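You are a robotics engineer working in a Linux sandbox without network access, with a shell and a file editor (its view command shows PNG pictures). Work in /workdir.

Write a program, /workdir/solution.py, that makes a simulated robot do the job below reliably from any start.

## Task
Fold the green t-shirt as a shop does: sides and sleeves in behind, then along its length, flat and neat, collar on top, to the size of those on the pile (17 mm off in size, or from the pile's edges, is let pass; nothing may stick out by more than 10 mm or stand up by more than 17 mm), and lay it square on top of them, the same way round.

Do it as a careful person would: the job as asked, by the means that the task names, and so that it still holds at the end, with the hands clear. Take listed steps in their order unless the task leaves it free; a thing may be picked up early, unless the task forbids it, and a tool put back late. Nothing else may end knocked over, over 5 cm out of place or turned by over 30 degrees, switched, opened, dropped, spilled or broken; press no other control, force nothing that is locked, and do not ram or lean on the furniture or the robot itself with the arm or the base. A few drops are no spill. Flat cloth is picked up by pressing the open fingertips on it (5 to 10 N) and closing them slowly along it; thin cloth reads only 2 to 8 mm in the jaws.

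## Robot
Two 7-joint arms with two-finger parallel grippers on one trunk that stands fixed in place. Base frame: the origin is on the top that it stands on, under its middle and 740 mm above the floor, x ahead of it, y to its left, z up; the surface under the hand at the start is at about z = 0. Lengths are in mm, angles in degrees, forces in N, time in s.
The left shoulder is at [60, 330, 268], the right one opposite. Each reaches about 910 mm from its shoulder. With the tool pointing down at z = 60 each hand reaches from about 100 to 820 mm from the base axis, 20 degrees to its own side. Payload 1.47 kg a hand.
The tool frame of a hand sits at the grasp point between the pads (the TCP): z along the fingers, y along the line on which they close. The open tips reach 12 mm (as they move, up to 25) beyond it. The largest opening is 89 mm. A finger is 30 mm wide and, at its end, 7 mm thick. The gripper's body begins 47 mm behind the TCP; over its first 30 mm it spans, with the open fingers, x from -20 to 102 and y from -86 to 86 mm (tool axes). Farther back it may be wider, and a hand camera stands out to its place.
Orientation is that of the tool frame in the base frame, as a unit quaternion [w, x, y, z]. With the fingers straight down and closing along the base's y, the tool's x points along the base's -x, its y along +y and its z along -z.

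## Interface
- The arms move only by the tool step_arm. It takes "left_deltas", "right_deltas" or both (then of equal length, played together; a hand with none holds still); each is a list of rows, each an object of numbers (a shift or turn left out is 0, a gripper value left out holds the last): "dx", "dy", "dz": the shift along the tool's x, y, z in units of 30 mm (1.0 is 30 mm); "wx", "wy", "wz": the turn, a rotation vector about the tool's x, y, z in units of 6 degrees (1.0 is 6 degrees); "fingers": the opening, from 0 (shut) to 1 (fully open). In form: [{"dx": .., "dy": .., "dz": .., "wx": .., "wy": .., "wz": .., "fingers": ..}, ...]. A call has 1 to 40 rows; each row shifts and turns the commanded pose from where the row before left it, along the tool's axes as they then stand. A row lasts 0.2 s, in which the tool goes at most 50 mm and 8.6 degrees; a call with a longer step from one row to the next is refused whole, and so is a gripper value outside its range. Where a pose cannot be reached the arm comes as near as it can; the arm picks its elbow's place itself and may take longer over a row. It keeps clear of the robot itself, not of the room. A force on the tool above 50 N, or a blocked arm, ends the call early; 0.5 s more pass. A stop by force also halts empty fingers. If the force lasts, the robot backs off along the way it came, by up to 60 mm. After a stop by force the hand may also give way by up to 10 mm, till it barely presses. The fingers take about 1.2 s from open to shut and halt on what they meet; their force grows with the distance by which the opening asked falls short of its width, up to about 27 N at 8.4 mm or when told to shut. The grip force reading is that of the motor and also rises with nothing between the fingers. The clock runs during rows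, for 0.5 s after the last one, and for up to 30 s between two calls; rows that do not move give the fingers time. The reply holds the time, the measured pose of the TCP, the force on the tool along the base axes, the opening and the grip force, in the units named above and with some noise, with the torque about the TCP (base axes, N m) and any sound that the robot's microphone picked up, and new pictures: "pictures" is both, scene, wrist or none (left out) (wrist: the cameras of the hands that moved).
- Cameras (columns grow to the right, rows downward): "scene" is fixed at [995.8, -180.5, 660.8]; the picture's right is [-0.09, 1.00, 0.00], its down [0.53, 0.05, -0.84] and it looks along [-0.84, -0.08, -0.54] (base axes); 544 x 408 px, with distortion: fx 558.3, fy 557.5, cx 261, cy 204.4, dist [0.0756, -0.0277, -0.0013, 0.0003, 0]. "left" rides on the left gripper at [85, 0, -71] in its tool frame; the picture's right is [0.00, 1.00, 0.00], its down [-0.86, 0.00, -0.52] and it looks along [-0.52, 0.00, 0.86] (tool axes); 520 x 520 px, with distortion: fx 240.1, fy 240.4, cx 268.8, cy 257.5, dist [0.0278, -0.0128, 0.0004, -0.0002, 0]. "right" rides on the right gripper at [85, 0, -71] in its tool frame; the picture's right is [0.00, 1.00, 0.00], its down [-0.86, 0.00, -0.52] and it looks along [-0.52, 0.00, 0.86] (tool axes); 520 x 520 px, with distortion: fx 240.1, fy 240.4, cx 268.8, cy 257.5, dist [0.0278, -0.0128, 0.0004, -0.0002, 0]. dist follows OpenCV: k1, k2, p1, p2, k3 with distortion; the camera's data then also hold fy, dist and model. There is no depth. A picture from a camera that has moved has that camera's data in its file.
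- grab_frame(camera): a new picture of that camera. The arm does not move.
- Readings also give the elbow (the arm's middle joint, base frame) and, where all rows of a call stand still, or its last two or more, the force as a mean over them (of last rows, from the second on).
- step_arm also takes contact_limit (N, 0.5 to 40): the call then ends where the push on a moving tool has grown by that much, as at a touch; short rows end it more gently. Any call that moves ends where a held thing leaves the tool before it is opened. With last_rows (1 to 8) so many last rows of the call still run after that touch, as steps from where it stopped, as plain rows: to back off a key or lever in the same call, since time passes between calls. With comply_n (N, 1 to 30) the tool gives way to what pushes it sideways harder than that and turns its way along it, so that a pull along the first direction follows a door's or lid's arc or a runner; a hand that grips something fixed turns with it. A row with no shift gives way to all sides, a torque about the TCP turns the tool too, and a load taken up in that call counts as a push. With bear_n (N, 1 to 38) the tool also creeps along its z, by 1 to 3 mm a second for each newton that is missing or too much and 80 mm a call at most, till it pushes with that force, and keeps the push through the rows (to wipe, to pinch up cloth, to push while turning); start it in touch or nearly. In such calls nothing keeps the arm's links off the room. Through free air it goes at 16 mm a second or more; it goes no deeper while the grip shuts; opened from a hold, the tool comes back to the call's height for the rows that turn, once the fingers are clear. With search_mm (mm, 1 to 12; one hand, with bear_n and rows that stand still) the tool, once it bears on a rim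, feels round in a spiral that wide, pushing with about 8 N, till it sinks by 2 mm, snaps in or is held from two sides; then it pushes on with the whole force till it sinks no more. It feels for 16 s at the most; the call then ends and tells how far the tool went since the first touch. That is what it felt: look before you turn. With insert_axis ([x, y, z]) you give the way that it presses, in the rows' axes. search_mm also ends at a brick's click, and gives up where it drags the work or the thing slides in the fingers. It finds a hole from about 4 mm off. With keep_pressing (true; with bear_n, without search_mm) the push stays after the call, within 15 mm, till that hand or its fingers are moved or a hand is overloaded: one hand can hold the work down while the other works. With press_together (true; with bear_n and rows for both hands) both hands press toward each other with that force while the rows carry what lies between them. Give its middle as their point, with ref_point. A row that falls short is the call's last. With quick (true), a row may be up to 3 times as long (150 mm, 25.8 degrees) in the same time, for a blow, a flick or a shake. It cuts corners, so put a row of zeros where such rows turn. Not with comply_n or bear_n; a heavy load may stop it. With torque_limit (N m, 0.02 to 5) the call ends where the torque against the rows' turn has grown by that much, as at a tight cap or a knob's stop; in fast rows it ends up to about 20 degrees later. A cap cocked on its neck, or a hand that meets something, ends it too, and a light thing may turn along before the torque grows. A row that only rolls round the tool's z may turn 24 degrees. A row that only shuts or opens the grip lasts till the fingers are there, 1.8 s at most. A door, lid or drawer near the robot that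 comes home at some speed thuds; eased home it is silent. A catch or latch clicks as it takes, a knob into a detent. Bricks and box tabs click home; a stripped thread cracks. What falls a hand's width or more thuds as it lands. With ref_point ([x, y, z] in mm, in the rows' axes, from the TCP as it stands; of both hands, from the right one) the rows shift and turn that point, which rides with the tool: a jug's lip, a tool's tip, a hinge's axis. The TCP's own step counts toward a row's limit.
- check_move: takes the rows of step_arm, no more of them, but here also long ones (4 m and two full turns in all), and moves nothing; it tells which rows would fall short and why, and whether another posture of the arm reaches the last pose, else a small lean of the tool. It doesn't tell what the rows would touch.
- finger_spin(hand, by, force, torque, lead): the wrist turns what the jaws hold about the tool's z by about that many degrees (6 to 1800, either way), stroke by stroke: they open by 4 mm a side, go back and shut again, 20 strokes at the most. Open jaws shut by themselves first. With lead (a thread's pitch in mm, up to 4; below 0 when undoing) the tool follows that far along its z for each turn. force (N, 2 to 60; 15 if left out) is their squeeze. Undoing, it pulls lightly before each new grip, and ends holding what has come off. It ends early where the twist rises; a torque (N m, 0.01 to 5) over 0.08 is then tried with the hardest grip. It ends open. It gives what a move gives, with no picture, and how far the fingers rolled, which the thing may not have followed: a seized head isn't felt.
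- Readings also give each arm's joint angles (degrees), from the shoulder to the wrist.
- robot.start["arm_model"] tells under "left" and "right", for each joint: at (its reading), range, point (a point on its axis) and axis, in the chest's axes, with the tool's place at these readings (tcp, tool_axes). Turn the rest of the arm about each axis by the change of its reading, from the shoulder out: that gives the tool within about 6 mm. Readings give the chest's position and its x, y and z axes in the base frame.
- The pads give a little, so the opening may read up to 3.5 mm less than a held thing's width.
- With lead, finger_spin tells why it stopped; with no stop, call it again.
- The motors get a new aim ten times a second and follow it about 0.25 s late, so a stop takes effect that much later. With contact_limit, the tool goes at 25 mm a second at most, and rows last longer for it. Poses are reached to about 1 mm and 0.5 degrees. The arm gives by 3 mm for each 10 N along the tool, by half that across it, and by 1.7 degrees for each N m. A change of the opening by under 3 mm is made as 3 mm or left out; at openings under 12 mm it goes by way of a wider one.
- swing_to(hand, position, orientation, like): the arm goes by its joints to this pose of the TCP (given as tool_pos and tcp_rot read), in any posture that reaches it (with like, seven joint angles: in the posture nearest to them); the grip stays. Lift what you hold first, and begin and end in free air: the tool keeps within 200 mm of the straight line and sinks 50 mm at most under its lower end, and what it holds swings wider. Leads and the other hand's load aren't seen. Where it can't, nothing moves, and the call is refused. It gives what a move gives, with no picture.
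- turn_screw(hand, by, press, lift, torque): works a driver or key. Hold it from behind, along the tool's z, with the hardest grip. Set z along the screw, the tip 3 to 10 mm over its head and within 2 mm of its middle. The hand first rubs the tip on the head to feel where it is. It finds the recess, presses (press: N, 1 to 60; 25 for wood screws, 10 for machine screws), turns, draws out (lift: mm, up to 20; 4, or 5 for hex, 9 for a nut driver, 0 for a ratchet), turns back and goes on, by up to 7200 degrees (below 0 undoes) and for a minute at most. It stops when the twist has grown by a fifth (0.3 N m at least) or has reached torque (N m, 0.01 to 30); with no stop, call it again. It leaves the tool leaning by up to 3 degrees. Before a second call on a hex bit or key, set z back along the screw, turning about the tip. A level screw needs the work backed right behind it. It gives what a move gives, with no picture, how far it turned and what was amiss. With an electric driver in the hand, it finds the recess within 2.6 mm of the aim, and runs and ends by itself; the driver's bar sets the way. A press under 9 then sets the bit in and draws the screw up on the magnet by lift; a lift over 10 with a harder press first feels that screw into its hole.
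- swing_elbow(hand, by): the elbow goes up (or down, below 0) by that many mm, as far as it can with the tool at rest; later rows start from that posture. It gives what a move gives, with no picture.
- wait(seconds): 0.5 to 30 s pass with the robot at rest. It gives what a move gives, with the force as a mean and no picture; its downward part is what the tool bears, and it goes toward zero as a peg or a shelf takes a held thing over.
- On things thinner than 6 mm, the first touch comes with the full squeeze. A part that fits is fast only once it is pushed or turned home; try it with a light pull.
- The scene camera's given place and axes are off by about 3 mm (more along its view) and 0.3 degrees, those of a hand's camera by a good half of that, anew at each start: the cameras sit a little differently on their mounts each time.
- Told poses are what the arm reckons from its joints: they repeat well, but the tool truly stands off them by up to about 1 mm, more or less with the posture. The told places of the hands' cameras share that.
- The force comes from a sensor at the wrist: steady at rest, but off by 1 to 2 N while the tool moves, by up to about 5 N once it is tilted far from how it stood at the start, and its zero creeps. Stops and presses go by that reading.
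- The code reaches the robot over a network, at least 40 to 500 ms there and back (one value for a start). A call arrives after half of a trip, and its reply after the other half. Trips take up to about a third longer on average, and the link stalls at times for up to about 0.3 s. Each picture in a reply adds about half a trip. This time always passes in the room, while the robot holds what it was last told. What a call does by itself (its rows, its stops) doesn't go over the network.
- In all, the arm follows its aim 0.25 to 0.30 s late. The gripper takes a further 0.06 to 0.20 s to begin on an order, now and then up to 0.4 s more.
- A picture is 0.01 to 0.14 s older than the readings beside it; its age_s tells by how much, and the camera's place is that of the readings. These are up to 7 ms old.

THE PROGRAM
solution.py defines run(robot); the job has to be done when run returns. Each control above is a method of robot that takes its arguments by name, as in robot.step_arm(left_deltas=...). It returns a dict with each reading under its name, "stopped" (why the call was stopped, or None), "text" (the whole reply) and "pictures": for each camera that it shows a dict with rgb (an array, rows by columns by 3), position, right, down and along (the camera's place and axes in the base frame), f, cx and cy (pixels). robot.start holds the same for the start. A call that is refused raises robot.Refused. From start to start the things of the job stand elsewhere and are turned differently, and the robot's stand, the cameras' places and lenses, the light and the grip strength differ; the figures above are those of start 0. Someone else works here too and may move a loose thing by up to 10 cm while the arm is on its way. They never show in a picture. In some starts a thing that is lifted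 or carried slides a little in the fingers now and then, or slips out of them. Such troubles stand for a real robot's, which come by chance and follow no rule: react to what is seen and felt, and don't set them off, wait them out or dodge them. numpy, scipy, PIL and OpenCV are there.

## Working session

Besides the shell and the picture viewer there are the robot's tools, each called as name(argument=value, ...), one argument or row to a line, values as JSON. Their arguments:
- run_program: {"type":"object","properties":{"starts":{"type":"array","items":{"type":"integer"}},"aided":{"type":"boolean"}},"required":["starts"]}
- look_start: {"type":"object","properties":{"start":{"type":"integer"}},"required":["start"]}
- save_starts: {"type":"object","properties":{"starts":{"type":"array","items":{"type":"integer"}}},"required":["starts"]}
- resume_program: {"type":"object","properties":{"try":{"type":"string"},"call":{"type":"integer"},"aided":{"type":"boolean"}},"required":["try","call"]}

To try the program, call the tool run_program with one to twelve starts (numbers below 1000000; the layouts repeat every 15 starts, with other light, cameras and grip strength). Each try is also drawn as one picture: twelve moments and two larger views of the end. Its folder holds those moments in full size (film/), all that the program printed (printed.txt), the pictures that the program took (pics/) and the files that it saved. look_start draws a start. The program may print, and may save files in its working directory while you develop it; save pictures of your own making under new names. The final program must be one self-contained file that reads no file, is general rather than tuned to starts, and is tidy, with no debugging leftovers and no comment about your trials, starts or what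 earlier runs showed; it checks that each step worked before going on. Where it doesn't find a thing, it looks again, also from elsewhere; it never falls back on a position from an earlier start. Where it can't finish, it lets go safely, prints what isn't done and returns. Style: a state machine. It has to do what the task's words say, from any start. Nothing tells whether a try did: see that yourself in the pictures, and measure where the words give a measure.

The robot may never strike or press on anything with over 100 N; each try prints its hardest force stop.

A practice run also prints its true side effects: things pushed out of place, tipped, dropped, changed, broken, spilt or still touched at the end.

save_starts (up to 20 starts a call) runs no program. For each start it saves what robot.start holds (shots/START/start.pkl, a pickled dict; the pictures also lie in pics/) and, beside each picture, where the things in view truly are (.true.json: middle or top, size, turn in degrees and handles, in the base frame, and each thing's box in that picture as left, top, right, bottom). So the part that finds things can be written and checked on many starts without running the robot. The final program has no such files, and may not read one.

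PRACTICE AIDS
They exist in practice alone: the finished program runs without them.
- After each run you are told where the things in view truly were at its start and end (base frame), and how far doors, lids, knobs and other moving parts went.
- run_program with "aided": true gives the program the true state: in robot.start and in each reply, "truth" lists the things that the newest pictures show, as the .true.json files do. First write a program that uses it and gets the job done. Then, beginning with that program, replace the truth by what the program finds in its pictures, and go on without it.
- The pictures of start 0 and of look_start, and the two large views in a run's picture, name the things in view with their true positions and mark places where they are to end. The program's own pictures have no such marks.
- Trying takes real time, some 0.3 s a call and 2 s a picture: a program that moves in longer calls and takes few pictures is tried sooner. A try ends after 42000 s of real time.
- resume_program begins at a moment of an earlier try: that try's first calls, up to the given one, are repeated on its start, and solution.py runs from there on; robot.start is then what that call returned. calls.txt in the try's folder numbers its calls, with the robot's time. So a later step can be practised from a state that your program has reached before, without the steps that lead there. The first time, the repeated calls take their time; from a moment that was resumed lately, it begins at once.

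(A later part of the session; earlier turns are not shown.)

```bash
cd /workdir && cat dev/debug.py && cat dev/build.py
```

```text
# ================= development only
import time as _time
_LOG = open("log.txt", "w"); _print = print; _D = dict(n=0, job=None, state="", t0=_time.time())
def print(*a):
    _print(*a, file=_LOG, flush=True)
    if str(a[0]).startswith("Not done"): _print(*a)
def _c(z): return f"({z.real:.0f},{z.imag:.0f})"
def _p(p): return "None" if p is None else f"{_c(p.origin)}@{p.angle:.1f}"
_look_down = look_down
_Vinit = View.__init__
def _vi(self, pictures, z):
    pictures = list(pictures); _Vinit(self, pictures, z); _D["pics"], _D["z"] = pictures, z
View.__init__ = _vi
def _save(tag, place, outline, big):
    num = den = 0
    for pic in _D["pics"]:
        top, f = _look_down(pic, _D["z"]); g, b, w = colours(top, f > 0); f = f * (0.01 + (g | b | w))
        num = num + top * f[..., None]; den = den + f
    top = num / (den[..., None] + 1e-15)
    k, o = (2.0, 223) if big else (1.0, 0)
    L = o + k * (np.arange(160, -160, -1)[:, None] + 1j * np.arange(150, -150, -1))
    im = np.dstack([sample(top[..., c], place(L)) for c in (2, 1, 0)]).astype(np.uint8)
    cv2.polylines(im, [np.int32(np.column_stack([150 - outline.imag / k, 160 - (outline.real - o) / k]))], True, (0, 255, 255))
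    cv2.imwrite(f"top_{tag}.png", im); _D["n"] += 1; cv2.imwrite(f"seq_{_D['n']:02}_{tag}.png", im)
def _truth(place, z=0):
    T = _D["job"].arms.readings.get("truth") or []
    s = ""
    for t in T:
        if "green" in t["name"]:
            f = lambda p: _c(place.local(complex(*p[:2])))
            s += f" own {''.join(f(p) for p in t['own_corners'])} neck {f(t['neck'])} top {t['top_z'] - z:.0f}"
        elif "blue" in t["name"] and z:
            s += f" blue {_c(place.local(complex(*t['centre'][:2])))}@{wrap(t['yaw'] + 90 - place.angle):.0f}"
    return s
_locate = locate
def locate(field, outline, angles, *a):
    p = refine(field, outline, search(field, outline, angles)); g = agreement(field, outline, p); r = _locate(field, outline, angles, *a)
    name = next((k for k, v in dict(open=OPEN, strip=STRIP, pile=PILE, packet=PACKET).items() if v is outline), "half")
    if r or _D["state"] != "inspect" or name == "strip":
        extra = ""
        if name in ("half", "strip"):
            S = np.arange(-130, 131)
            for t in (12, 100, 200, 300, 400):
                m = S[(sample(field, p(t + 1j * S)) > 0)]
                if len(m): extra += f" {m.min()}/{m.max()}"
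        print(f"  FIT {name} {'ok' if r else 'NO'} {_p(p)} {g[0]:.2f}/{g[1]:.2f}{extra}", _truth(p) if name in ("half", "strip") else "")
        if name != "packet": _save(name, p, outline, name != "pile")
    return r
_see = Job.see_packet
def _see_packet(self, z):
    on = z > 30
    view = _see(self, z); self.width = measure(view.green, self.shirt)[2]
    if True:
        ref = self.pile if on else self.shirt
        tag = dict(stage="folded" if not _D.get("folded") else "staged", flatten="laid").get(_D["state"], "end"); _D[tag] = 1
        S = np.arange(-130, 131); prof = []
        for t in (-100, -50, 0, 40, 75):
            m = S[(sample(view.green, self.shirt(t + 1j * S)) > 0)]
            prof.append(int(np.ptp(m)) if len(m) else 0)
        tgt = self.pile if on else stage_for(self.pile)
        off = f"off {_c(tgt.local(self.shirt.origin))}@{wrap(self.shirt.angle - tgt.angle):.1f}" if tag != "folded" else ""
        print(f"  PACK {tag} {self.length:.0f}x{self.width:.0f} {prof} {off}", _truth(ref, 42 * on))
        _save(tag, ref, box(229, 189), False)
    return view
Job.see_packet = _see_packet
_still = Job.still_there
def _still_there(self, hands, outline, z):
    place = self.shirt; r = _still(self, hands, outline, z)
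    G = View(_D["pics"], z).green; now = refine(G, outline, place, 0.01); g = agreement(G, outline, now, 20)
    print(f"  {'still' if r else 'MOVED'} {g[0]:.2f}/{g[1]:.2f} {abs(now(outline) - place(outline)).max():.0f}"); return r
Job.still_there = _still_there
_call = Arms.call
def _calld(self, control, **a):
    r = _call(self, control, **a)
    if r.get("stopped") and not re.search(r"row [123] .*left the tool", r["stopped"]): print("  STOP", control, r["stopped"][:150])
    for l in r["text"].split("\n"):
        if control != "swing_elbow" and ("out of reach" in l or "short by" in l): print("  SHORT", control, l[:220], [np.round(self.pose(h)).astype(int).tolist() for h in HANDS], [np.round(self.readings[h + "_joint angles"]).astype(int).tolist() for h in HANDS])
    for h in HANDS:
        q = self.readings[h + "_joint angles"]
        e = self.readings["right_elbow"]; _D["wall"] = min(_D.get("wall", (999,)), (round((e[0] + e[1] + 470) / 1.414), [round(v) for v in self.readings["right_joint angles"][:3]]))
    return r
Arms.call = _calld
_pinch = Arms.pinch
def _pinchd(self, poses, opening):
    r = _pinch(self, poses, opening)
    print("  pinch" if r > 2.8 else "  EMPTY", [(round(float(self.pose(h)[2]), 1), self.readings[h + "_finger_gap"], round(self.readings[h + "_joint angles"][6]), round(float(twist(h, self.pose(h))))) for h in poses]); return r
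Arms.pinch = _pinchd
def _state(name):
    f = getattr(Job, name)
    def g(self):
        _D["job"], _D["state"] = self, name
        if name in STOP_AT: return None
        print(f"[{self.arms.readings['clock']:.0f}|{_time.time() - _D['t0']:.0f}] {name}")
        try:
            return f(self)
        finally:
            w = _D.pop("wall", (999,))
            if w[0] < 130 and self.pile and self.pile.origin.imag < -100: print("  WALL", name, w)
    g.__name__ = name
    setattr(Job, name, g)
for _n in [n for n, f in vars(Job).items() if callable(f) and f.__code__.co_argcount == 1 and n not in ("look_along", "collar_drift", "highest_spot")]:
    _state(_n)
_drift = Job.collar_drift
def _driftd(self):
    r = _drift(self); T = [t for t in self.arms.readings.get("truth", []) if "green" in t["name"]]
    print(f"  DRIFT {r:.1f}", *[_c(self.pile.local(complex(*t["neck"][:2]))) for t in T]); _save("drift", self.pile.moved(230), box(2, 2), False); return r
Job.collar_drift = _driftd
_astray = Arms.elbow_astray
def _astrayd(self, hand):
    r = _astray(self, hand)
    if r: _D["astray"] = _D.get("astray", 0) + 1
    return r
Arms.elbow_astray = _astrayd
_relief = relief
def relief(pictures, points, levels):
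    import pickle
    H = _relief(pictures, points, levels); j = _D["job"]; T = [t["top_z"] for t in j.arms.readings.get("truth", []) if "green" in t["name"]]
    print("  HIGH", H.max() - 42, _c(j.shirt.local(points.flat[H.argmax()])), "true", T and T[0] - 42)
    pickle.dump((pictures, tuple(j.pile), T), open("scan_end.pkl", "wb")); return H
_run = run
def run(robot):
    import zlib
    V = VARIANTS[_KEYS.get(tuple(robot.start["left_tool_pos"]), zlib.crc32(str(robot.start["left_tool_pos"]).encode())) % len(VARIANTS)]
    print(V); globals().update(V)
    try:
        _run(robot)
    except Exception:
        import traceback; print("CRASH", traceback.format_exc()); raise
STOP_AT = ()
SCAN = True
VARIANTS = [{}]


def _scan(self, tag, place=None, z=60):
    """pictures for an offline height map"""
    import pickle
    place = place or self.pile; hand = self.hand; pics = []
    p = look_pose(hand, place.origin, z - 50, self.room)
    self.arms.travel({hand: p}, FULL_OPENING)
    for d in (45 + 45j, 45 - 45j, -45 - 45j, -45 + 45j):
        q = p + pose((d + 20) * heading(p[3]), 0, 0)
        try: self.arms.go({hand: q})
        except Stuck: pass
        pics += self.arms.pictures([hand])
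    T = [t["top_z"] for t in self.arms.readings.get("truth", []) if "green" in t["name"]]
    print("  SCAN", tag, T)
    pickle.dump((pics, tuple(place), T), open(f"scan_{tag}.pkl", "wb"))


def _scan2(self, tag):
    import pickle
    pics = list(_D["pics"]); axis = heading(self.shirt.angle)
    self.arms.go({h: self.arms.pose(h) + pose(-70j * self.side * axis, 0, 0) for h in HANDS})
    pics += self.arms.pictures(HANDS)
    T = [t["top_z"] for t in self.arms.readings.get("truth", []) if "green" in t["name"]]
    print("  SCAN2", tag, T)
    pickle.dump((pics, tuple(self.shirt), T), open(f"scan2_{tag}.pkl", "wb"))
import sys,glob,pickle,os
# build.py [final | variants.py] [starts...]
s=''.join(open(f).read() for f in sorted(glob.glob('src/?_*.py')))
a=sys.argv[1:]
if a[:1]!=['final']:
    s+=open('dev/debug.py').read()
    if a and a[0].endswith('.py'): s+=open(a.pop(0)).read()
    s+='\n_KEYS = '+repr({tuple(pickle.load(open(f'shots/{n}/start.pkl','rb'))['left_tool_pos']):i for i,n in enumerate(a)})+'\n'
open('solution.py','w').write(s); compile(s,'solution.py','exec')
```

```bash
cd /workdir && cat src/a_geometry.py src/b_vision.py
```

```text
"""Fold the green t-shirt as a shop does and lay it square on the pile.

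The shirt stays face up. Each side is pinched on its fold line, lifted till it hangs and laid down
so that it trails in behind; the lower half goes under in the same way. The folded shirt is slid in
line with the pile, drawn onto it by its fold and patted flat.

Lengths are in mm, angles in degrees. A point on the table is a complex number, x + iy.
"""
import contextlib
import re
from collections import Counter
from typing import NamedTuple

import cv2
import numpy as np
from scipy import ndimage, optimize, spatial
from scipy.spatial.transform import Rotation

# ---------------------------------------------------------------- geometry


def heading(angle):
    return np.exp(1j * np.radians(angle))


def bearing(vector):
    return np.degrees(np.angle(vector))


def wrap(angle):
    return (angle + 180) % 360 - 180


def excess(value):
    return np.maximum(value, 0)


class Place(NamedTuple):
    """A frame on the table. On a shirt, its real axis points to the collar."""
    origin: complex
    angle: float

    def __call__(self, local):
        return self.origin + local * heading(self.angle)

    def local(self, point):
        return (point - self.origin) / heading(self.angle)

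    def moved(self, shift, turn=0.0):
        return Place(self(shift), self.angle + turn)


def box(length, width):
    return np.array([-length + 1j * width, length + 1j * width, length - 1j * width, -length - 1j * width]) / 2


def shirt_outline(left, neck, right):
    return np.concatenate([left, [neck], np.conj(right[::-1])])


def rim(outline, spacing):
    """Evenly spaced points along a clockwise outline, and the outward direction at each."""
    points, normals = [], []
    for a, b in zip(outline, np.roll(outline, -1)):
        count = max(1, round(abs(b - a) / spacing))
        points.append(a + (b - a) * (np.arange(count) + 0.5) / count)
        normals.append(np.full(count, 1j * (b - a) / abs(b - a)))
    return np.concatenate(points), np.concatenate(normals)


# The open shirt has its origin in the middle of the hem, a folded one in its centre.
LENGTH, SPAN, NECK = 447, 520, 434
OPEN_SIDE = np.array([166j, 262 + 166j, 250 + 207j, 339 + 260j, 378 + 200j, 416 + 132j, LENGTH + 58j])
TUCKED_SIDE = np.array([84j, 424 + 87j, LENGTH + 58j])
OPEN = shirt_outline(OPEN_SIDE, NECK, OPEN_SIDE)
ONE_SIDE_IN = {1: shirt_outline(TUCKED_SIDE, NECK, OPEN_SIDE), -1: shirt_outline(OPEN_SIDE, NECK, TUCKED_SIDE)}
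STRIP = shirt_outline(TUCKED_SIDE, NECK, TUCKED_SIDE)
PACKET_SIDE = np.array([-113 + 86j, 92 + 91j, 113 + 56j])
NECK_IN_PACKET = 101
PACKET = shirt_outline(PACKET_SIDE, NECK_IN_PACKET, PACKET_SIDE)
COLLAR_END = np.array([70 + 91j, 95 + 88j, 99 + 66j, 113 + 54j, 100 + 40j, 97, 100 - 40j, 113 - 54j, 99 - 66j, 95 - 88j, 70 - 91j])
PACKET_THICKNESS = 21
PACKET_EDGE = 13    # height of a folded shirt's outline above what it lies on
PILE_SIDE = np.array([-108 + 81j, 87 + 90j, 108 + 50j])
PILE = shirt_outline(PILE_SIDE, 98, PILE_SIDE)
PILE_LENGTH, PILE_WIDTH, PILE_TOP = 229, 189, 2 * PACKET_THICKNESS
FOOTPRINT = box(PILE_LENGTH, PILE_WIDTH)

# ---------------------------------------------------------------- seeing

CELL = 2.0
GRID = np.arange(-240, 960, CELL)[:, None] + 1j * np.arange(-960, 960, CELL)


def project(picture, points, z):
    """The columns and rows at which points on the level z show, and how finely they are resolved there."""
    rays = np.stack([points.real, points.imag, np.full(points.shape, z)], -1) - picture["position"]
    depth = np.maximum(rays @ picture["along"], 1e-6)
    x, y = rays @ picture["right"] / depth, rays @ picture["down"] / depth
    k1, k2, p1, p2, k3 = picture.get("dist", np.zeros(5))
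    r2 = np.minimum(x * x + y * y, 3)
    radial = 1 + k1 * r2 + k2 * r2 ** 2 + k3 * r2 ** 3
    column = picture["cx"] + picture["f"] * (x * radial + 2 * p1 * x * y + p2 * (r2 + 2 * x * x))
    row = picture["cy"] + picture.get("fy", picture["f"]) * (y * radial + p1 * (r2 + 2 * y * y) + 2 * p2 * x * y)
    rows, columns = picture["rgb"].shape[:2]
    seen = (r2 < 3) & (column > 1) & (column < columns - 2) & (row > 1) & (row < rows - 2)
    pixels = [np.where(seen, index, 0).astype("f") for index in (column, row)]
    return pixels, seen * (rays[..., 2] ** 2 / (rays ** 2).sum(-1) ** 1.5) ** 2


def blur(image, sigma):
    return cv2.GaussianBlur(image, (0, 0), sigma)


def look_down(picture, z):
    """The picture as seen from above on the level z, and how finely it resolves each cell."""
    pixels, fineness = project(picture, GRID, z)
    return cv2.remap(blur(picture["rgb"].astype("f"), 0.8), *pixels, cv2.INTER_LINEAR), fineness


def colours(top, seen):
    """Masks of green cloth, blue cloth and bare wood. The wood sets the white balance."""
    red, green, blue = np.moveaxis(np.log(top + 4), -1, 0)
    wooden = seen & (red - blue > 0.55)
    warmth, light = (np.median((red - blue)[wooden]), np.median(green[wooden])) if wooden.sum() > 200 else (0.85, 4.4)
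    cold = warmth - (red - blue)
    is_green = seen & (2 * green - red - blue > 0.36) & (cold > 0.4)
    is_blue = seen & ~is_green & (cold > 0.93) & (green > light - 0.9)
    return is_green, is_blue, seen & (cold < 0.35)


class View:
    """Maps of the green and the blue cloth: 1 where it is, -1 where it isn't, 0 where unknown."""

    def __init__(self, pictures, z):
        green = blue = weight = 0
        for picture in pictures:
            top, fineness = look_down(picture, z)
            is_green, is_blue, is_wood = colours(top, fineness > 0)
            green = green + fineness * (1.0 * is_green - is_wood - is_blue)
            blue = blue + fineness * (1.0 * is_blue - is_wood)
            weight = weight + fineness * (is_green | is_blue | is_wood)
        self.green, self.blue = ((field / (weight + 1e-12)).astype("f") for field in (green, blue))


def sample(field, points):
    cell = (points - GRID[0, 0]) / CELL
    return ndimage.map_coordinates(field, [cell.real, cell.imag], order=1)


def search(field, outline, angles):
    """The place, to within a few cells, where the outline covers most of the cloth."""
    shrink = 4
    coarse = cv2.resize(field, None, fx=1 / shrink, fy=1 / shrink, interpolation=cv2.INTER_AREA)
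    half = int(abs(outline).max() / CELL / shrink) + 1
    found = []
    for angle in angles:
        corners = outline * heading(angle) / CELL / shrink + half * (1 + 1j)
        stencil = np.zeros((2 * half + 1, 2 * half + 1), "f")
        cv2.fillPoly(stencil, [np.int32(np.round(np.column_stack([corners.imag, corners.real])))], 1)
        score = cv2.filter2D(coarse, -1, stencil, borderType=cv2.BORDER_CONSTANT)
        i, j = np.unravel_index(score.argmax(), score.shape)
        found.append((score[i, j], Place(GRID[shrink * i + 2, shrink * j + 2], angle)))
    return max(found, key=lambda entry: entry[0])[1]


def refine(field, outline, place, stiffness=0.0):
    """Fit the outline to the cloth's edges. Stiffness holds it back where few of them are seen."""
    field = blur(field, 1.2)
    points, normals = rim(outline, 5)
    middle = points.mean()
    probes = np.array([[2], [5], [9], [15]]) * normals

    def shifted(v):
        return place.moved(v[0] + 1j * v[1] + middle * (1 - heading(v[2])), v[2])

    def misfit(v):
        trial = shifted(v)
        contrast = sample(field, trial(points - probes)) - sample(field, trial(points + probes))
        return stiffness * np.linalg.norm(v * [1, 1, 2]) - contrast.mean()

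    simplex = np.vstack([np.zeros(3), np.diag([8, 8, 3])])
    return shifted(optimize.minimize(misfit, np.zeros(3), method="Nelder-Mead",
                                     options=dict(initial_simplex=simplex, xatol=0.05, fatol=1e-4)).x)


def agreement(field, outline, place, margin=12):
    """The shares of the outline that the map confirms and that it contradicts."""
    points, normals = rim(outline, 5)
    inner, outer = sample(field, place(points - margin * normals)), sample(field, place(points + margin * normals))
    return np.mean((inner > 0.5) & (outer < -0.5)), np.mean((inner < -0.5) | (outer > 0.5))


def locate(field, outline, angles, confirmed=0.6, contradicted=0.06):
    """Where cloth with this outline lies, or None."""
    place = refine(field, outline, search(field, outline, angles))
    good, bad = agreement(field, outline, place)
    return place if good >= confirmed and bad <= contradicted else None


def locate_pile(view):
    """The top shirt of the pile. Its print lies on the half that is away from the collar."""
    rough = search(view.blue, PILE, range(0, 360, 8))
    half = np.arange(20, 80, 3)[:, None] + 1j * np.arange(-50, 51, 3)
    angle = max(rough.angle + np.arange(0, 360, 90), key=lambda angle: np.sum(
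        sample(view.blue, Place(rough.origin, angle)(half)) - sample(view.blue, Place(rough.origin, angle)(-half))))
    return locate(view.blue, PILE, [angle], 0.4, 0.15)


def locate_collar(field, guess):
    """Where the folded shirt lies, going by its collar end alone, or None."""
    points, normals = rim(COLLAR_END, 5)
    free_edge = normals.real > -0.5
    points, probes = points[free_edge], np.array([[2], [5], [9]]) * normals[free_edge]
    shifts = np.arange(-45, 46, 1.5)[:, None] + 1j * np.arange(-60, 61, 1.5)
    found = []
    for turn in range(-16, 17, 2):
        trials = Place(guess(shifts + NECK_IN_PACKET * (1 - heading(turn)))[..., None, None], guess.angle + turn)
        contrast = (sample(field, trials(points - probes)) - sample(field, trials(points + probes))).mean((2, 3))
        found.append((contrast.max(), Place(trials.origin.flat[contrast.argmax()], trials.angle)))
    contrast, place = max(found, key=lambda entry: entry[0])
    return place if contrast > 1.0 else None


def measure(field, place):
    """Centre, length and width of the folded shirt that lies about at this place."""
    local = np.arange(-200, 201)[:, None] + 1j * np.arange(-170, 171)
    labels, _ = ndimage.label(ndimage.binary_opening(sample(field, place(local)) > 0, iterations=2))
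    if not labels.any():
        return place, 0, 0
    points = local[labels == np.bincount(labels[labels > 0]).argmax()]
    low, high = (complex(pick(points.real), pick(points.imag)) for pick in (np.min, np.max))
    return place.moved((low + high) / 2), (high - low).real, (high - low).imag


def texture(picture):
    """The grain of the plain green cloth at an even strength, and where that cloth is."""
    log = np.log(picture["rgb"].astype("f") + 4)
    grain = blur(log.mean(-1), 0.8) - blur(log.mean(-1), 2.2)
    plain = cv2.erode((blur(log, 1.5) @ [-1, 2, -1] > 0.3).astype("f"), np.ones((7, 7)))
    plain[0, 0] = 0
    return np.dstack([plain * grain / np.sqrt(blur(grain ** 2, 4) + 1e-5), plain])


def relief(pictures, points, levels):
    """The level at which the pictures agree best on the cloth's grain, for each point where that is clear."""
    textures = [texture(picture) for picture in pictures]
    scores = []
    for z in levels:
        views = np.array([cv2.remap(image, *project(picture, points, z)[0], cv2.INTER_LINEAR)
                          for picture, image in zip(pictures, textures)])
        pairs = blur(views.sum(0) ** 2 - (views ** 2).sum(0), 7)
        scores.append(pairs[..., 0] / (pairs[..., 1] + 2))
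    scores = ndimage.gaussian_filter1d(np.array(scores), 1, axis=0)
    return ndimage.minimum_filter(np.where(scores.max(0) > 0.12, levels[scores.argmax(0)], 0), 7)
```

```bash
cd /workdir && cat src/c_arms.py src/d_plan.py
```

```text
# ---------------------------------------------------------------- moving

HANDS = ("left", "right")
OTHER = {"left": "right", "right": "left"}
BASE = {"left": 60 + 330j, "right": 60 - 330j}
MAST = 0j
SHOULDER_HEIGHT = 268
TIP = 24.5              # from the TCP to the ends of the nearly shut fingers
WRIST = 271.5           # from the fingertips back to the wrist ...
WRIST_OFFSET = 76       # ... which lies this far off the tool's axis
UPPER_ARM, FOREARM = 298, 350
FULL_OPENING = 89
EMPTY = 1.5             # shut fingers that read less hold nothing


class Stuck(Exception):
    """The job can't go on."""


class Dropped(Exception):
    """The cloth has left the fingers."""


def pose(point, z, yaw, lean=0j):
    """A hand's pose: its fingertips, the way that its camera stands out, and the fingers' lean."""
    return np.array([point.real, point.imag, z, yaw, lean.real, lean.imag])


def spot(poses):
    return poses[..., 0] + 1j * poses[..., 1]


def raised(poses, by):
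    return poses + np.array([0, 0, by, 0, 0, 0])


def tilt(lean):
    return Rotation.from_rotvec([lean.imag, -lean.real, 0], degrees=True).as_matrix()


def tool_frame(p):
    x = heading(p[3])
    axes = tilt(complex(*p[4:])) @ np.array([[x.real, x.imag, 0], [x.imag, -x.real, 0], [0, 0, -1]])
    return p[:3] - TIP * axes[:, 2], axes


def finger_direction(poses):
    """Its level part and its upward part."""
    lean = np.radians(poses[..., 4]) + 1j * np.radians(poses[..., 5])
    return lean * np.sinc(abs(lean) / np.pi), -np.cos(abs(lean))


def wrist_spot(poses):
    return spot(poses) - WRIST * finger_direction(poses)[0]


def forearm(hand, poses):
    """Points from the raised elbow to the wrist: their spots, and their heights."""
    out = wrist_spot(poses) - BASE[hand]
    wrist = abs(out) + 1j * (poses[..., 2] - WRIST * finger_direction(poses)[1] - SHOULDER_HEIGHT)
    reach = wrist - WRIST_OFFSET
    spread = np.arccos(np.clip((UPPER_ARM ** 2 + abs(reach) ** 2 - FOREARM ** 2) / (2 * UPPER_ARM * abs(reach)), -1, 1))
    points = np.append(np.linspace(UPPER_ARM * np.exp(1j * (np.angle(reach) + spread)), reach, 7), [wrist], axis=0)
    return BASE[hand] + heading(bearing(out)) * points.real, SHOULDER_HEIGHT + points.imag


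def clearance(ways):
    """The distance between the middles of the two forearms."""
    (left, left_z), (right, right_z) = (forearm(hand, ways[hand]) for hand in HANDS)
    return np.hypot(abs(left[:, None] - right), left_z[:, None] - right_z).min()


def twist(hand, poses):
    """About how far the last joint is turned."""
    return poses[..., 3] - bearing(wrist_spot(poses) - BASE[hand])


def strain(hand, poses):
    """How far poses lie outside easy reach, or too near the mast or the other arm's base."""
    level, up = finger_direction(poses)
    tip, wrist = spot(poses), wrist_spot(poses)
    out, height = wrist - BASE[hand], poses[..., 2] - WRIST * up - SHOULDER_HEIGHT
    along = (out * level.conj()).real + height * up
    span = np.hypot(along, np.sqrt(abs(out) ** 2 + height ** 2 - along ** 2) - WRIST_OFFSET)
    total = excess(span - 620) + excess(175 - span) + excess(195 - abs(out))
    for post, distance in ((BASE[OTHER[hand]], 210), (MAST, 165)):
        total = total + excess(distance - np.minimum(abs(tip - post), abs(wrist - post)))
    return total


def eased(hand, p, direction=None):
    """The pose, leant in this direction (else along the arm) no more than its reach calls for."""
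    direction = heading(bearing(spot(p) - BASE[hand])) if direction is None else direction
    leans = np.arange(-26, 27)
    options = p + np.outer(leans, [0, 0, 0, 0, direction.real, direction.imag])
    return options[np.argmin(strain(hand, options) + abs(leans))]


def untwisted(hand, way, step=180):
    """The way with its yaws turned by the multiple of step that suits the last joint best."""
    way = np.array(way)
    turn = twist(hand, way)
    way[..., 3] -= step * round((turn.max() + turn.min()) / 2 / step)
    return way


def elbow_may_stray(hand, path):
    return abs(wrist_spot(path) - BASE[hand]).min() < 215 or np.ptp(path[:, 3]) > 70


def resampled(ways, step, turn):
    """The hands' ways cut, in time with each other, into rows of at most this shift and turn."""
    cost = 1e-6
    for way in ways.values():
        shift = np.linalg.norm(np.diff([tool_frame(p)[0] for p in way], axis=0), axis=1)
        cost = np.maximum(cost, np.maximum(shift / step, np.linalg.norm(np.diff(way[:, 3:], axis=0), axis=1) / turn))
    marks = np.concatenate([[0], np.cumsum(cost)])
    rows = np.linspace(0, marks[-1], int(np.ceil(marks[-1])) + 1)[1:]
    return {hand: np.column_stack([np.interp(rows, marks, column) for column in way.T]) for hand, way in ways.items()}


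class Arms:
    """Moves the hands by poses, and keeps the newest readings."""

    def __init__(self, robot):
        self.robot = robot
        self.readings = dict(robot.start)

    def call(self, control, **arguments):
        reply = getattr(self.robot, control)(**arguments)
        self.readings.update(reply)
        return reply

    def tool(self, hand):
        w, x, y, z = self.readings[hand + "_tcp_rot"]
        return np.array(self.readings[hand + "_tool_pos"], float), Rotation.from_quat([x, y, z, w]).as_matrix()

    def pose(self, hand):
        position, axes = self.tool(hand)
        x, y, z = axes[:, 2]
        lean = heading(bearing(complex(x, y))) * np.degrees(np.arccos(min(-z, 1)))
        tip = position + TIP * axes[:, 2]
        p = pose(complex(*tip[:2]), tip[2], bearing(complex(*(tilt(lean).T @ axes[:, 0])[:2])), lean)
        last_joint = self.readings[hand + "_joint angles"][6] * (1 if hand == "left" else -1)
        p[3] += 360 * round((last_joint - twist(hand, p)) / 360)
        return p

    def elbow_astray(self, hand):
        arm = Place(BASE[hand], bearing(wrist_spot(self.pose(hand)) - BASE[hand]))
        return abs(arm.local(complex(*self.readings[hand + "_elbow"][:2])).imag) > 55

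    def holds(self, hand):
        return self.readings[hand + "_finger_gap"] > EMPTY

    def rows(self, hand, path, opening):
        position, axes = self.tool(hand)
        for p in path:
            next_position, next_axes = tool_frame(p)
            shift = axes.T @ (next_position - position) / 30
            turn = Rotation.from_matrix(axes.T @ next_axes).as_rotvec(degrees=True) / 6
            row = dict(zip(("dx", "dy", "dz", "wx", "wy", "wz"), map(float, (*shift, *turn))))
            yield row if opening is None else {**row, "fingers": opening / FULL_OPENING}
            position, axes = next_position, next_axes

    def go(self, ways, step=40, turn=8, opening=None, carrying=False, **options):
        """Take each hand along its way. A call that ends early is taken up where it ended."""
        paths = resampled({hand: np.vstack([self.pose(hand), way]) for hand, way in ways.items()}, step, turn)
        total, done, hitches = len(next(iter(paths.values()))), 0, 0
        batch = 6 if any(elbow_may_stray(hand, path) for hand, path in paths.items()) else 40
        while done < total:
            self.lift_elbows(filter(self.elbow_astray, ways))
            end = min(done + batch, total)
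            rows = {hand + "_deltas": list(self.rows(hand, path[done:end], opening)) for hand, path in paths.items()}
            reply = self.call("step_arm", **rows, **options)
            if carrying and not all(map(self.holds, ways)):
                raise Dropped
            errors = np.array([self.pose(hand) - path[end - 1] for hand, path in paths.items()])
            if not reply["stopped"] and abs(spot(errors)).max() < 12 and abs(errors[:, 3:]).max() < 6:
                done = end
                continue
            hitches += 1
            if hitches > 3 or (reply["stopped"] and "left the tool" not in reply["stopped"]):
                raise Stuck(reply["stopped"] or "a hand can't get to where it is needed")
            if not reply["stopped"]:
                self.lift_elbows(ways)
            row = re.search(r"row (\d+)", reply["stopped"] or reply["text"])
            done = min(done + int(row[1]), end) - 1 if row else end - 1

    def travel(self, targets, opening=None):
        """Go through free air, round each arm's own base and at the greater of the two heights."""
        ways = {}
        for hand, target in targets.items():
            start = self.pose(hand)
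            share = np.linspace(0, 1, 9)
            way = start + np.outer(share, target - start)
            first, last = spot(start) - BASE[hand], spot(target) - BASE[hand]
            arc = BASE[hand] + first * (last / first) ** share
            way[:, 0], way[:, 1] = arc.real, arc.imag
            way[:, 2] = start[2] + (target[2] - start[2]) * (np.sqrt(share) if target[2] > start[2] else share ** 2)
            ways[hand] = np.array([eased(hand, p) for p in way[1:-1]] + [target])
        self.go(ways, step=45, opening=opening)
        self.lift_elbows(targets)

    def lift_elbows(self, hands):
        for hand in hands:
            self.call("swing_elbow", hand=hand, by=100)

    def rise(self, hands, by, **options):
        self.go({hand: raised(self.pose(hand), by) for hand in hands}, **options)

    def fingers(self, hands, openings, **options):
        rows = [{"fingers": float(opening / FULL_OPENING)} for opening in openings]
        self.call("step_arm", **{hand + "_deltas": rows for hand in hands}, **options)

    def press(self, poses, opening, force):
        """Come down on cloth whose top is about at these poses, and bear on it."""
        self.go({hand: [raised(p, 35), p] for hand, p in poses.items()}, step=30, opening=opening)
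        self.fingers(poses, [opening] * 6, bear_n=force)

    def pinch(self, poses, opening):
        """Gather the cloth between the fingers. Tells the thickness of the thinnest hold."""
        self.press(poses, opening, PINCH_FORCE)
        self.fingers(poses, [*np.arange(opening - 9, 9, -9), 0, 0], bear_n=PINCH_FORCE)
        return min(self.readings[hand + "_finger_gap"] for hand in poses)

    def pictures(self, hands):
        return [self.call("grab_frame", camera=hand)["pictures"][hand] for hand in hands]


# ---------------------------------------------------------------- planning

PINCH_FORCE = 7
BOTH_PLIES = 2.8                        # a thinner pinch has only the front of the shirt
ALL_PLIES = 5                           # a thinner one misses the tucked sides
TUCK_OPENING = 34
TUCK_PINCHES = (25 + 78j, 395 + 79j)    # at the hem and at the shoulder
TUCK_TAUT = 3                           # each hand pulls outward by this much
# Share of the shift to the goal, distance in from the fold line, height.
FIRST_TUCK = ((0, 3, 32), (0.35, 68, 108), (0.7, 135, 158), (1, 195, 190), (1, 174, 162),
              (1, 140, 124), (1, 85, 86), (1, 35, 46), (1, -3, 8))
SECOND_TUCK = ((0, 3, 32), (0, 68, 108), (0, 135, 158), (0, 195, 190), (0.25, 174, 162),
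               (0.55, 140, 124), (0.85, 85, 86), (1, 35, 46), (1, -3, 8))
SECOND_SHIFT = 14                       # dragged all the way back, the first side would roll up
HALVE_OPENING = 44
HALVE_PINCH = 214 + 61j
HALVE_TAUT = 1.06
HALVE_LEANS = ((22, 0), (19, 16))       # of the far and the near hand, to keep the two wrists apart
# Distance toward the collar, height. So low, the shoulders stay on the table and keep their folds.
HALVE_WAY = ((0, 36), (50, 120), (130, 136), (-15, 136), (-105, 41), (-125, 12))
SLIDE_LAG = 8                           # the shirt trails the fingers that slide it
STAGE_DISTANCE = 268                    # from the pile's centre, on its collar side
LAY_OPENING = 40
DEEP_OPENING = 62                       # for a fold whose inner plies lie far in
LAY_HEIGHT = 160
SIGHT_HEIGHT = 140                      # at which the trailing collar end lies flat and in view
STEER_GAIN = 0.8


def strip_after(shirt, first_side):
    return shirt.moved(1j * first_side * SECOND_SHIFT)


def packet_after(strip):
    return strip.moved(HALVE_PINCH.real + HALVE_WAY[-1][0] + 95)


def stage_for(pile):
    return pile.moved(STAGE_DISTANCE)


class Room:
    """The part of the table that is known to be free, from the things that lie and stand on it."""

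    def __init__(self, shirt, pile):
        self.pile = pile
        self.posts = np.array([*BASE.values(), MAST])
        known = np.concatenate([shirt(box(LENGTH, SPAN) + LENGTH / 2), pile(FOOTPRINT), stage_for(pile)(FOOTPRINT), self.posts])
        self.bounds = spatial.ConvexHull(np.column_stack([known.real, known.imag])).equations

    def beyond(self, points):
        points = np.asarray(points)[..., None]
        return (points.real * self.bounds[:, 0] + points.imag * self.bounds[:, 1] + self.bounds[:, 2]).max(-1)

    def cloth_cost(self, points):
        """How much cloth at these points would brush something or leave the known table."""
        local = self.pile.local(points)
        along, across = abs(local.real) - PILE_LENGTH / 2, abs(local.imag) - PILE_WIDTH / 2
        to_pile = np.hypot(excess(along), excess(across)) + np.minimum(np.maximum(along, across), 0)
        to_post = abs(points[..., None] - self.posts).min(-1) - 55
        return excess(20 - np.minimum(to_pile, to_post)).max(-1) + 0.4 * excess(self.beyond(points)).max(-1)

    def hand_cost(self, ways):
        """How awkward the ways are, and how far they take a wrist toward a possible wall."""
        total = excess(150 - clearance(ways)) if len(ways) == 2 else 0
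        for hand, way in ways.items():
            turn = abs(twist(hand, way))
            total += np.max(strain(hand, way) + 0.6 * excess(self.beyond(wrist_spot(way))) + 2 * excess(turn - 150) + 0.02 * turn)
        return total

    def arm_cost(self, ways):
        """The same, with the cameras and the elbows counted too."""
        total = self.hand_cost(ways)
        for hand, way in ways.items():
            camera = spot(way) - 100 * finger_direction(way)[0] + 115 * heading(way[..., 3])
            elbow = forearm(hand, way)[0][0]
            folded = 290 - abs(wrist_spot(way) - BASE[hand])
            total += np.max(0.6 * excess(self.beyond(camera)) + 1.5 * excess(self.beyond(elbow) - 80) + 0.3 * excess(folded))
        return total


def hem_and_collar_hands(shirt):
    return HANDS[::-1] if heading(shirt.angle).imag > 0 else HANDS


def far_side(shirt):
    """The side of the shirt, 1 or -1, that is farther from the arms' bases."""
    return max((1, -1), key=lambda side: min(abs(shirt(t + 100j * side) - base)
                                             for t in (0, LENGTH / 2, LENGTH) for base in BASE.values()))


def tuck_ways(shirt, goal, side, steps):
    """From the pinch on, how the hands tuck this side under and leave the shirt at the goal."""
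    ways = {}
    for hand, pinch, taut in zip(hem_and_collar_hands(shirt), TUCK_PINCHES, (-TUCK_TAUT, TUCK_TAUT)):
        way = [pose(shirt(pinch.real + 1j * side * pinch.imag), 0, shirt.angle)]
        for share, inward, z in steps:
            local = pinch.real + taut + 1j * side * (pinch.imag - inward)
            way.append((1 - share) * pose(shirt(local), z, shirt.angle) + share * pose(goal(local), z, goal.angle))
        ways[hand] = untwisted(hand, way)
    return ways


def halve_ways(strip, room):
    """From the pinch on, how the hands roll the lower half in under the upper one."""
    def way(hand, side, lean, facing):
        steps = [(0, 0, 1)] + [(t, z, HALVE_TAUT) for t, z in HALVE_WAY]
        return untwisted(hand, [pose(strip(HALVE_PINCH.real + t + 1j * side * taut * HALVE_PINCH.imag), z, strip.angle + side * facing,
                                     -1j * side * lean * heading(strip.angle)) for t, z, taut in steps], 360)

    far = far_side(strip)
    return min(({hand: way(hand, far, leans[0], facings[0]), OTHER[hand]: way(OTHER[hand], -far, leans[1], facings[1])}
                for hand in HANDS for leans in HALVE_LEANS for facings in ((90, 90), (90, -90), (-90, 90))), key=room.arm_cost)


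def work_place(shirt, side, room):
    """Where the first tuck should leave the shirt, for all the folds to be in reach."""
    outline = rim(ONE_SIDE_IN[side], 20)[0]

    def place(v):
        return shirt.moved(v[0] + 1j * side * v[1] + LENGTH / 2 * (1 - heading(v[2] / 4)), v[2] / 4)

    def cost(v):
        goal = place(v)
        strip = strip_after(goal, side)
        folds = (room.hand_cost(tuck_ways(shirt, goal, side, FIRST_TUCK)) + room.hand_cost(tuck_ways(goal, strip, -side, SECOND_TUCK))
                 + room.arm_cost(halve_ways(strip, room)))
        shift = 0.002 * (v[0] ** 2 + v[2] ** 2) + 0.0003 * (v[1] - 30) ** 2
        return folds + 3 * room.cloth_cost(goal(outline)) + shift

    first = np.array([0, 80, 0])
    simplex = np.vstack([first, first + np.diag([40, 60, 30])])
    return place(optimize.minimize(cost, first, method="Nelder-Mead", options=dict(initial_simplex=simplex, xatol=1, fatol=0.1)).x)


def slide_places(packet, goal, room):
    """Places through which the folded shirt slides to the goal without brushing anything."""
    outline = rim(PACKET, 15)[0]
    shift = goal.origin - packet.origin
    knots = np.linspace(0, 1, 5)
    straight = np.array([packet.origin.real, packet.origin.imag, packet.angle]) \
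        + np.outer(knots, [shift.real, shift.imag, wrap(goal.angle - packet.angle)])

    def path(v):
        return straight + np.pad(v.reshape(-1, 3), ((1, 1), (0, 0))) * [1, 1, 0.4]

    def cost(v):
        x, y, angle = (np.interp(np.linspace(0, 1, 33), knots, column)[:, None] for column in path(v).T)
        return np.mean(room.cloth_cost(Place(x + 1j * y, angle)(outline)) ** 2) + 0.001 * np.sum(v ** 2)

    places = [Place(x + 1j * y, angle) for x, y, angle in path(optimize.minimize(cost, np.zeros(9), method="Powell", tol=0.01).x)]
    return places + [Place(goal.origin + SLIDE_LAG * heading(bearing(goal.origin - places[-2].origin)), places[-1].angle)]


def lay_way(hand, packet, length, pile, opening=LAY_OPENING, steer=0.0):
    """From the pinch to the release, how one hand draws the folded shirt onto the pile.

    To steer, the hand swerves sideways while the collar end is still being dragged.
    """
    grip = (opening - length) / 2
    end = -length / 2 + 0.75 * opening - 3 - 0.2j * steer
    pile = Place(pile.origin, packet.angle + wrap(pile.angle - packet.angle))
    steps = [(packet, grip, 0), (packet, grip + 10, 41), (packet, grip + 30, LAY_HEIGHT),
             (pile, end.real + 205, SIGHT_HEIGHT - opening / 2), (pile, end.real + 115 + 1j * steer, LAY_HEIGHT),
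             (pile, end + 20 + 0.4j * steer, PILE_TOP + 34), (pile, end, PILE_TOP + 14), (pile, end - 12, PILE_TOP + 14)]
    return untwisted(hand, [eased(hand, pose(place(t), z, place.angle + 90)) for place, t, z in steps])


def carrier(packet, pile, room):
    """The hand that is better placed to slide the folded shirt to the pile and lay it there."""
    return min(HANDS, key=lambda hand: room.hand_cost({hand: np.vstack([
        untwisted(hand, pose(packet.origin, 10, packet.angle)), lay_way(hand, stage_for(pile), PILE_LENGTH, pile)])}))


def look_pose(hand, point, z, room=None):
    """A pose from which the hand's camera looks straight down on this point."""
    outward = bearing(point - BASE[hand])
    options = [pose(point + (25 + back) * heading(yaw) + aside, z + 255, yaw, 22 * heading(yaw))
               for yaw in outward + np.arange(-120, 121, 30) for back in (0, -50)
               for aside in np.array([0, 50]) * heading(outward)]

    def cost(p):
        return (room.arm_cost({hand: p}) if room else strain(hand, p)) + 0.1 * abs(spot(p) - point - 25 * heading(p[3]))

    return min(options, key=cost)


def rest_pose(hand):
    outward = 20 if hand == "left" else -20
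    return pose(BASE[hand] + 310 * heading(outward), 300, outward)
```

```bash
cd /workdir && python3 dev/build.py && ls runs | tail -3
```

```text
045_start79
045_start88
045_start94
```

run_program(
  starts=[210,213,221,224,218,219,211,212,214,220,222,223],
  aided=true,
)

```text
start 210: the program ran to its end; ended at 250 s after 157 calls; force stops 0; side effects: none; picture: runs/046_start210/film.png
truly, at the start (base frame, mm): green t-shirt middle [301.0, -170.0, 2.0], its own corners (two of the hem, then the upper outer ends) [[220.0, 103.0, 2.0], [16.0, -160.0, 2.0], [238.0, -440.0, 3.0], [546.0, -40.0, 3.0]], the middle of its top edge [462.0, -294.0, 2.0], 100% lying open; folded blue t-shirt middle [634.0, -519.0, 31.0], turned 125.0 degrees; folded yellow t-shirt middle [618.0, -514.0, 10.0], turned 123.0 degrees
truly, at the end (base frame, mm): green t-shirt middle [648.0, -518.0, 53.0], its own corners (two of the hem, then the upper outer ends) [[584.0, -603.0, 50.0], [551.0, -571.0, 46.0], [666.0, -591.0, 55.0], [590.0, -525.0, 51.0]], the middle of its top edge [555.0, -580.0, 48.0], 26% lying open; folded blue t-shirt middle [635.0, -519.0, 31.0], turned 125.0 degrees; folded yellow t-shirt middle [618.0, -514.0, 10.0], turned 123.0 degrees

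start 213: the program ran to its end; ended at 230 s after 150 calls; force stops 0; side effects: none; picture: runs/046_start213/film.png
truly, at the start (base frame, mm): green t-shirt middle [285.0, -150.0, 2.0], its own corners (two of the hem, then the upper outer ends) [[227.0, 130.0, 2.0], [2.0, -115.0, 2.0], [198.0, -413.0, 3.0], [540.0, -42.0, 3.0]], the middle of its top edge [434.0, -287.0, 2.0], 100% lying open; folded blue t-shirt middle [612.0, -398.0, 31.0], turned 129.0 degrees; folded yellow t-shirt middle [595.0, -395.0, 10.0], turned 126.0 degrees
truly, at the end (base frame, mm): green t-shirt middle [615.0, -391.0, 52.0], its own corners (two of the hem, then the upper outer ends) [[550.0, -484.0, 48.0], [518.0, -438.0, 50.0], [635.0, -463.0, 56.0], [549.0, -369.0, 51.0]], the middle of its top edge [522.0, -446.0, 51.0], 26% lying open; folded blue t-shirt middle [613.0, -398.0, 31.0], turned 129.0 degrees; folded yellow t-shirt middle [596.0, -395.0, 10.0], turned 126.0 degrees

start 221: the program ran to its end; ended at 29 s after 20 calls; force stops 0; side effects: none; picture: runs/046_start221/film.png
truly, at the start (base frame, mm): green t-shirt middle [267.0, 66.0, 2.0], its own corners (two of the hem, then the upper outer ends) [[78.0, -147.0, 2.0], [409.0, -181.0, 2.0], [529.0, 155.0, 3.0], [27.0, 206.0, 3.0]], the middle of its top edge [287.0, 268.0, 2.0], 100% lying open; folded blue t-shirt middle [106.0, 528.0, 31.0], turned -109.0 degrees; folded yellow t-shirt middle [112.0, 519.0, 10.0], turned -112.0 degrees
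truly, at the end (base frame, mm): green t-shirt middle [267.0, 66.0, 2.0], its own corners (two of the hem, then the upper outer ends) [[78.0, -147.0, 2.0], [409.0, -181.0, 2.0], [529.0, 155.0, 3.0], [27.0, 206.0, 3.0]], the middle of its top edge [287.0, 268.0, 2.0], 100% lying open
Not done: the shirt isn't folded and square on the pile. Stopped at 'find_pile': a hand can't get to where it is needed

start 224: the program ran to its end; ended at 416 s after 242 calls; force stops 0; side effects: none; picture: runs/046_start224/film.png
truly, at the start (base frame, mm): green t-shirt middle [310.0, 92.0, 2.0], its own corners (two of the hem, then the upper outer ends) [[195.0, -169.0, 2.0], [520.0, -100.0, 2.0], [533.0, 256.0, 3.0], [39.0, 152.0, 3.0]], the middle of its top edge [268.0, 290.0, 2.0], 100% lying open; folded blue t-shirt middle [116.0, 560.0, 31.0], turned -100.0 degrees; folded yellow t-shirt middle [124.0, 546.0, 10.0], turned -103.0 degrees
truly, at the end (base frame, mm): green t-shirt middle [110.0, 555.0, 53.0], its own corners (two of the hem, then the upper outer ends) [[222.0, 591.0, 48.0], [201.0, 517.0, 51.0], [172.0, 606.0, 51.0], [134.0, 487.0, 55.0]], the middle of its top edge [218.0, 538.0, 44.0], 27% lying open; folded yellow t-shirt middle [124.0, 546.0, 10.0], turned -103.0 degrees

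start 218: the program ran to its end; ended at 299 s after 170 calls; force stops 0; side effects: none; picture: runs/046_start218/film.png
truly, at the start (base frame, mm): green t-shirt middle [315.0, -214.0, 2.0], its own corners (two of the hem, then the upper outer ends) [[152.0, -449.0, 2.0], [485.0, -444.0, 3.0], [565.0, -96.0, 2.0], [61.0, -104.0, 3.0]], the middle of its top edge [312.0, -12.0, 2.0], 100% lying open; folded blue t-shirt middle [220.0, 115.0, 32.0], turned -119.0 degrees; folded yellow t-shirt middle [223.0, 108.0, 11.0], turned -122.0 degrees
truly, at the end (base frame, mm): green t-shirt middle [214.0, 119.0, 53.0], its own corners (two of the hem, then the upper outer ends) [[310.0, 86.0, 54.0], [300.0, 50.0, 50.0], [282.0, 130.0, 51.0], [206.0, 48.0, 55.0]], the middle of its top edge [313.0, 73.0, 53.0], 26% lying open; folded blue t-shirt middle [220.0, 115.0, 31.0], turned -119.0 degrees; folded yellow t-shirt middle [223.0, 108.0, 10.0], turned -122.0 degrees

start 219: the program ran to its end; ended at 261 s after 183 calls; force stops 0; side effects: none; picture: runs/046_start219/film.png
truly, at the start (base frame, mm): green t-shirt middle [297.0, 95.0, 2.0], its own corners (two of the hem, then the upper outer ends) [[194.0, -171.0, 2.0], [516.0, -87.0, 2.0], [511.0, 270.0, 3.0], [25.0, 139.0, 1.0]], the middle of its top edge [245.0, 291.0, 2.0], 100% lying open; folded blue t-shirt middle [215.0, 567.0, 31.0], turned -99.0 degrees; folded yellow t-shirt middle [223.0, 552.0, 10.0], turned -102.0 degrees
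truly, at the end (base frame, mm): green t-shirt middle [208.0, 569.0, 52.0], its own corners (two of the hem, then the upper outer ends) [[310.0, 578.0, 50.0], [310.0, 547.0, 51.0], [245.0, 624.0, 51.0], [234.0, 497.0, 54.0]], the middle of its top edge [317.0, 549.0, 53.0], 27% lying open; folded blue t-shirt middle [215.0, 568.0, 31.0], turned -99.0 degrees; folded yellow t-shirt middle [223.0, 552.0, 10.0], turned -102.0 degrees

start 211: the program ran to its end; ended at 321 s after 180 calls; force stops 0; side effects: none; picture: runs/046_start211/film.png
truly, at the start (base frame, mm): green t-shirt middle [266.0, 61.0, 2.0], its own corners (two of the hem, then the upper outer ends) [[60.0, -136.0, 2.0], [387.0, -197.0, 2.0], [535.0, 127.0, 3.0], [39.0, 220.0, 3.0]], the middle of its top edge [303.0, 260.0, 2.0], 100% lying open; folded blue t-shirt middle [65.0, 541.0, 31.0], turned -67.0 degrees; folded yellow t-shirt middle [77.0, 537.0, 10.0], turned -69.0 degrees
truly, at the end (base frame, mm): green t-shirt middle [57.0, 534.0, 53.0], its own corners (two of the hem, then the upper outer ends) [[141.0, 586.0, 54.0], [154.0, 555.0, 53.0], [75.0, 612.0, 53.0], [101.0, 492.0, 54.0]], the middle of its top edge [161.0, 574.0, 47.0], 27% lying open; folded blue t-shirt middle [64.0, 541.0, 31.0], turned -67.0 degrees; folded yellow t-shirt middle [77.0, 537.0, 10.0], turned -69.0 degrees

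start 212: the program ran to its end; ended at 343 s after 203 calls; force stops 0; side effects: none; picture: runs/046_start212/film.png
truly, at the start (base frame, mm): green t-shirt middle [276.0, 42.0, 2.0], its own corners (two of the hem, then the upper outer ends) [[36.0, -112.0, 2.0], [346.0, -235.0, 2.0], [553.0, 55.0, 3.0], [84.0, 241.0, 3.0]], the middle of its top edge [351.0, 230.0, 2.0], 100% lying open; folded blue t-shirt middle [177.0, 552.0, 31.0], turned -61.0 degrees; folded yellow t-shirt middle [189.0, 547.0, 10.0], turned -63.0 degrees
truly, at the end (base frame, mm): green t-shirt middle [172.0, 543.0, 53.0], its own corners (two of the hem, then the upper outer ends) [[254.0, 607.0, 49.0], [266.0, 572.0, 51.0], [200.0, 590.0, 61.0], [229.0, 501.0, 55.0]], the middle of its top edge [268.0, 598.0, 46.0], 27% lying open; folded blue t-shirt middle [177.0, 552.0, 31.0], turned -61.0 degrees; folded yellow t-shirt middle [189.0, 547.0, 10.0], turned -63.0 degrees

start 214: the program ran to its end; ended at 230 s after 151 calls; force stops 0; side effects: none; picture: runs/046_start214/film.png
truly, at the start (base frame, mm): green t-shirt middle [271.0, -152.0, 2.0], its own corners (two of the hem, then the upper outer ends) [[193.0, 122.0, 2.0], [-14.0, -138.0, 2.0], [203.0, -421.0, 3.0], [517.0, -26.0, 3.0]], the middle of its top edge [429.0, -279.0, 2.0], 100% lying open; folded blue t-shirt middle [689.0, -433.0, 31.0], turned 150.0 degrees; folded yellow t-shirt middle [680.0, -443.0, 10.0], turned 147.0 degrees
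truly, at the end (base frame, mm): green t-shirt middle [696.0, -425.0, 53.0], its own corners (two of the hem, then the upper outer ends) [[656.0, -516.0, 52.0], [645.0, -504.0, 55.0], [733.0, -492.0, 55.0], [620.0, -451.0, 51.0]], the middle of its top edge [636.0, -516.0, 50.0], 27% lying open; folded blue t-shirt middle [690.0, -433.0, 31.0], turned 149.0 degrees; folded yellow t-shirt middle [680.0, -443.0, 10.0], turned 147.0 degrees

start 220: the program ran to its end; ended at 266 s after 177 calls; force stops 0; side effects: none; picture: runs/046_start220/film.png
truly, at the start (base frame, mm): green t-shirt middle [315.0, 102.0, 2.0], its own corners (two of the hem, then the upper outer ends) [[159.0, -137.0, 2.0], [492.0, -121.0, 2.0], [561.0, 228.0, 3.0], [57.0, 205.0, 3.0]], the middle of its top edge [305.0, 305.0, 2.0], 100% lying open; folded blue t-shirt middle [241.0, 507.0, 31.0], turned -66.0 degrees; folded yellow t-shirt middle [254.0, 503.0, 10.0], turned -69.0 degrees
truly, at the end (base frame, mm): green t-shirt middle [233.0, 513.0, 52.0], its own corners (two of the hem, then the upper outer ends) [[312.0, 588.0, 48.0], [330.0, 554.0, 50.0], [258.0, 594.0, 51.0], [285.0, 474.0, 55.0]], the middle of its top edge [329.0, 566.0, 50.0], 27% lying open; folded blue t-shirt middle [242.0, 508.0, 31.0], turned -66.0 degrees; folded yellow t-shirt middle [254.0, 503.0, 10.0], turned -69.0 degrees

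start 222: the program ran to its end; ended at 275 s after 173 calls; force stops 0; side effects: none; picture: runs/046_start222/film.png
truly, at the start (base frame, mm): green t-shirt middle [282.0, -143.0, 2.0], its own corners (two of the hem, then the upper outer ends) [[223.0, 136.0, 2.0], [-1.0, -110.0, 2.0], [197.0, -406.0, 3.0], [536.0, -33.0, 3.0]], the middle of its top edge [432.0, -279.0, 2.0], 100% lying open; folded blue t-shirt middle [579.0, -417.0, 31.0], turned 122.0 degrees; folded yellow t-shirt middle [565.0, -414.0, 10.0], turned 119.0 degrees
truly, at the end (base frame, mm): green t-shirt middle [588.0, -410.0, 53.0], its own corners (two of the hem, then the upper outer ends) [[526.0, -508.0, 47.0], [514.0, -459.0, 54.0], [589.0, -492.0, 56.0], [524.0, -379.0, 51.0]], the middle of its top edge [493.0, -457.0, 61.0], 25% lying open; folded blue t-shirt middle [580.0, -417.0, 31.0], turned 122.0 degrees; folded yellow t-shirt middle [565.0, -414.0, 10.0], turned 119.0 degrees

start 223: the program ran to its end; ended at 301 s after 170 calls; force stops 0; side effects: none; picture: runs/046_start223/film.png
truly, at the start (base frame, mm): green t-shirt middle [233.0, 21.0, 2.0], its own corners (two of the hem, then the upper outer ends) [[34.0, -184.0, 2.0], [364.0, -232.0, 2.0], [499.0, 98.0, 3.0], [0.0, 171.0, 3.0]], the middle of its top edge [263.0, 222.0, 2.0], 100% lying open; folded blue t-shirt middle [246.0, 481.0, 31.0], turned -92.0 degrees; folded yellow t-shirt middle [256.0, 470.0, 10.0], turned -95.0 degrees
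truly, at the end (base frame, mm): green t-shirt middle [237.0, 478.0, 52.0], its own corners (two of the hem, then the upper outer ends) [[345.0, 500.0, 49.0], [335.0, 456.0, 51.0], [289.0, 542.0, 51.0], [256.0, 422.0, 54.0]], the middle of its top edge [349.0, 474.0, 47.0], 26% lying open; folded blue t-shirt middle [247.0, 482.0, 31.0], turned -93.0 degrees; folded yellow t-shirt middle [256.0, 470.0, 10.0], turned -95.0 degrees
```

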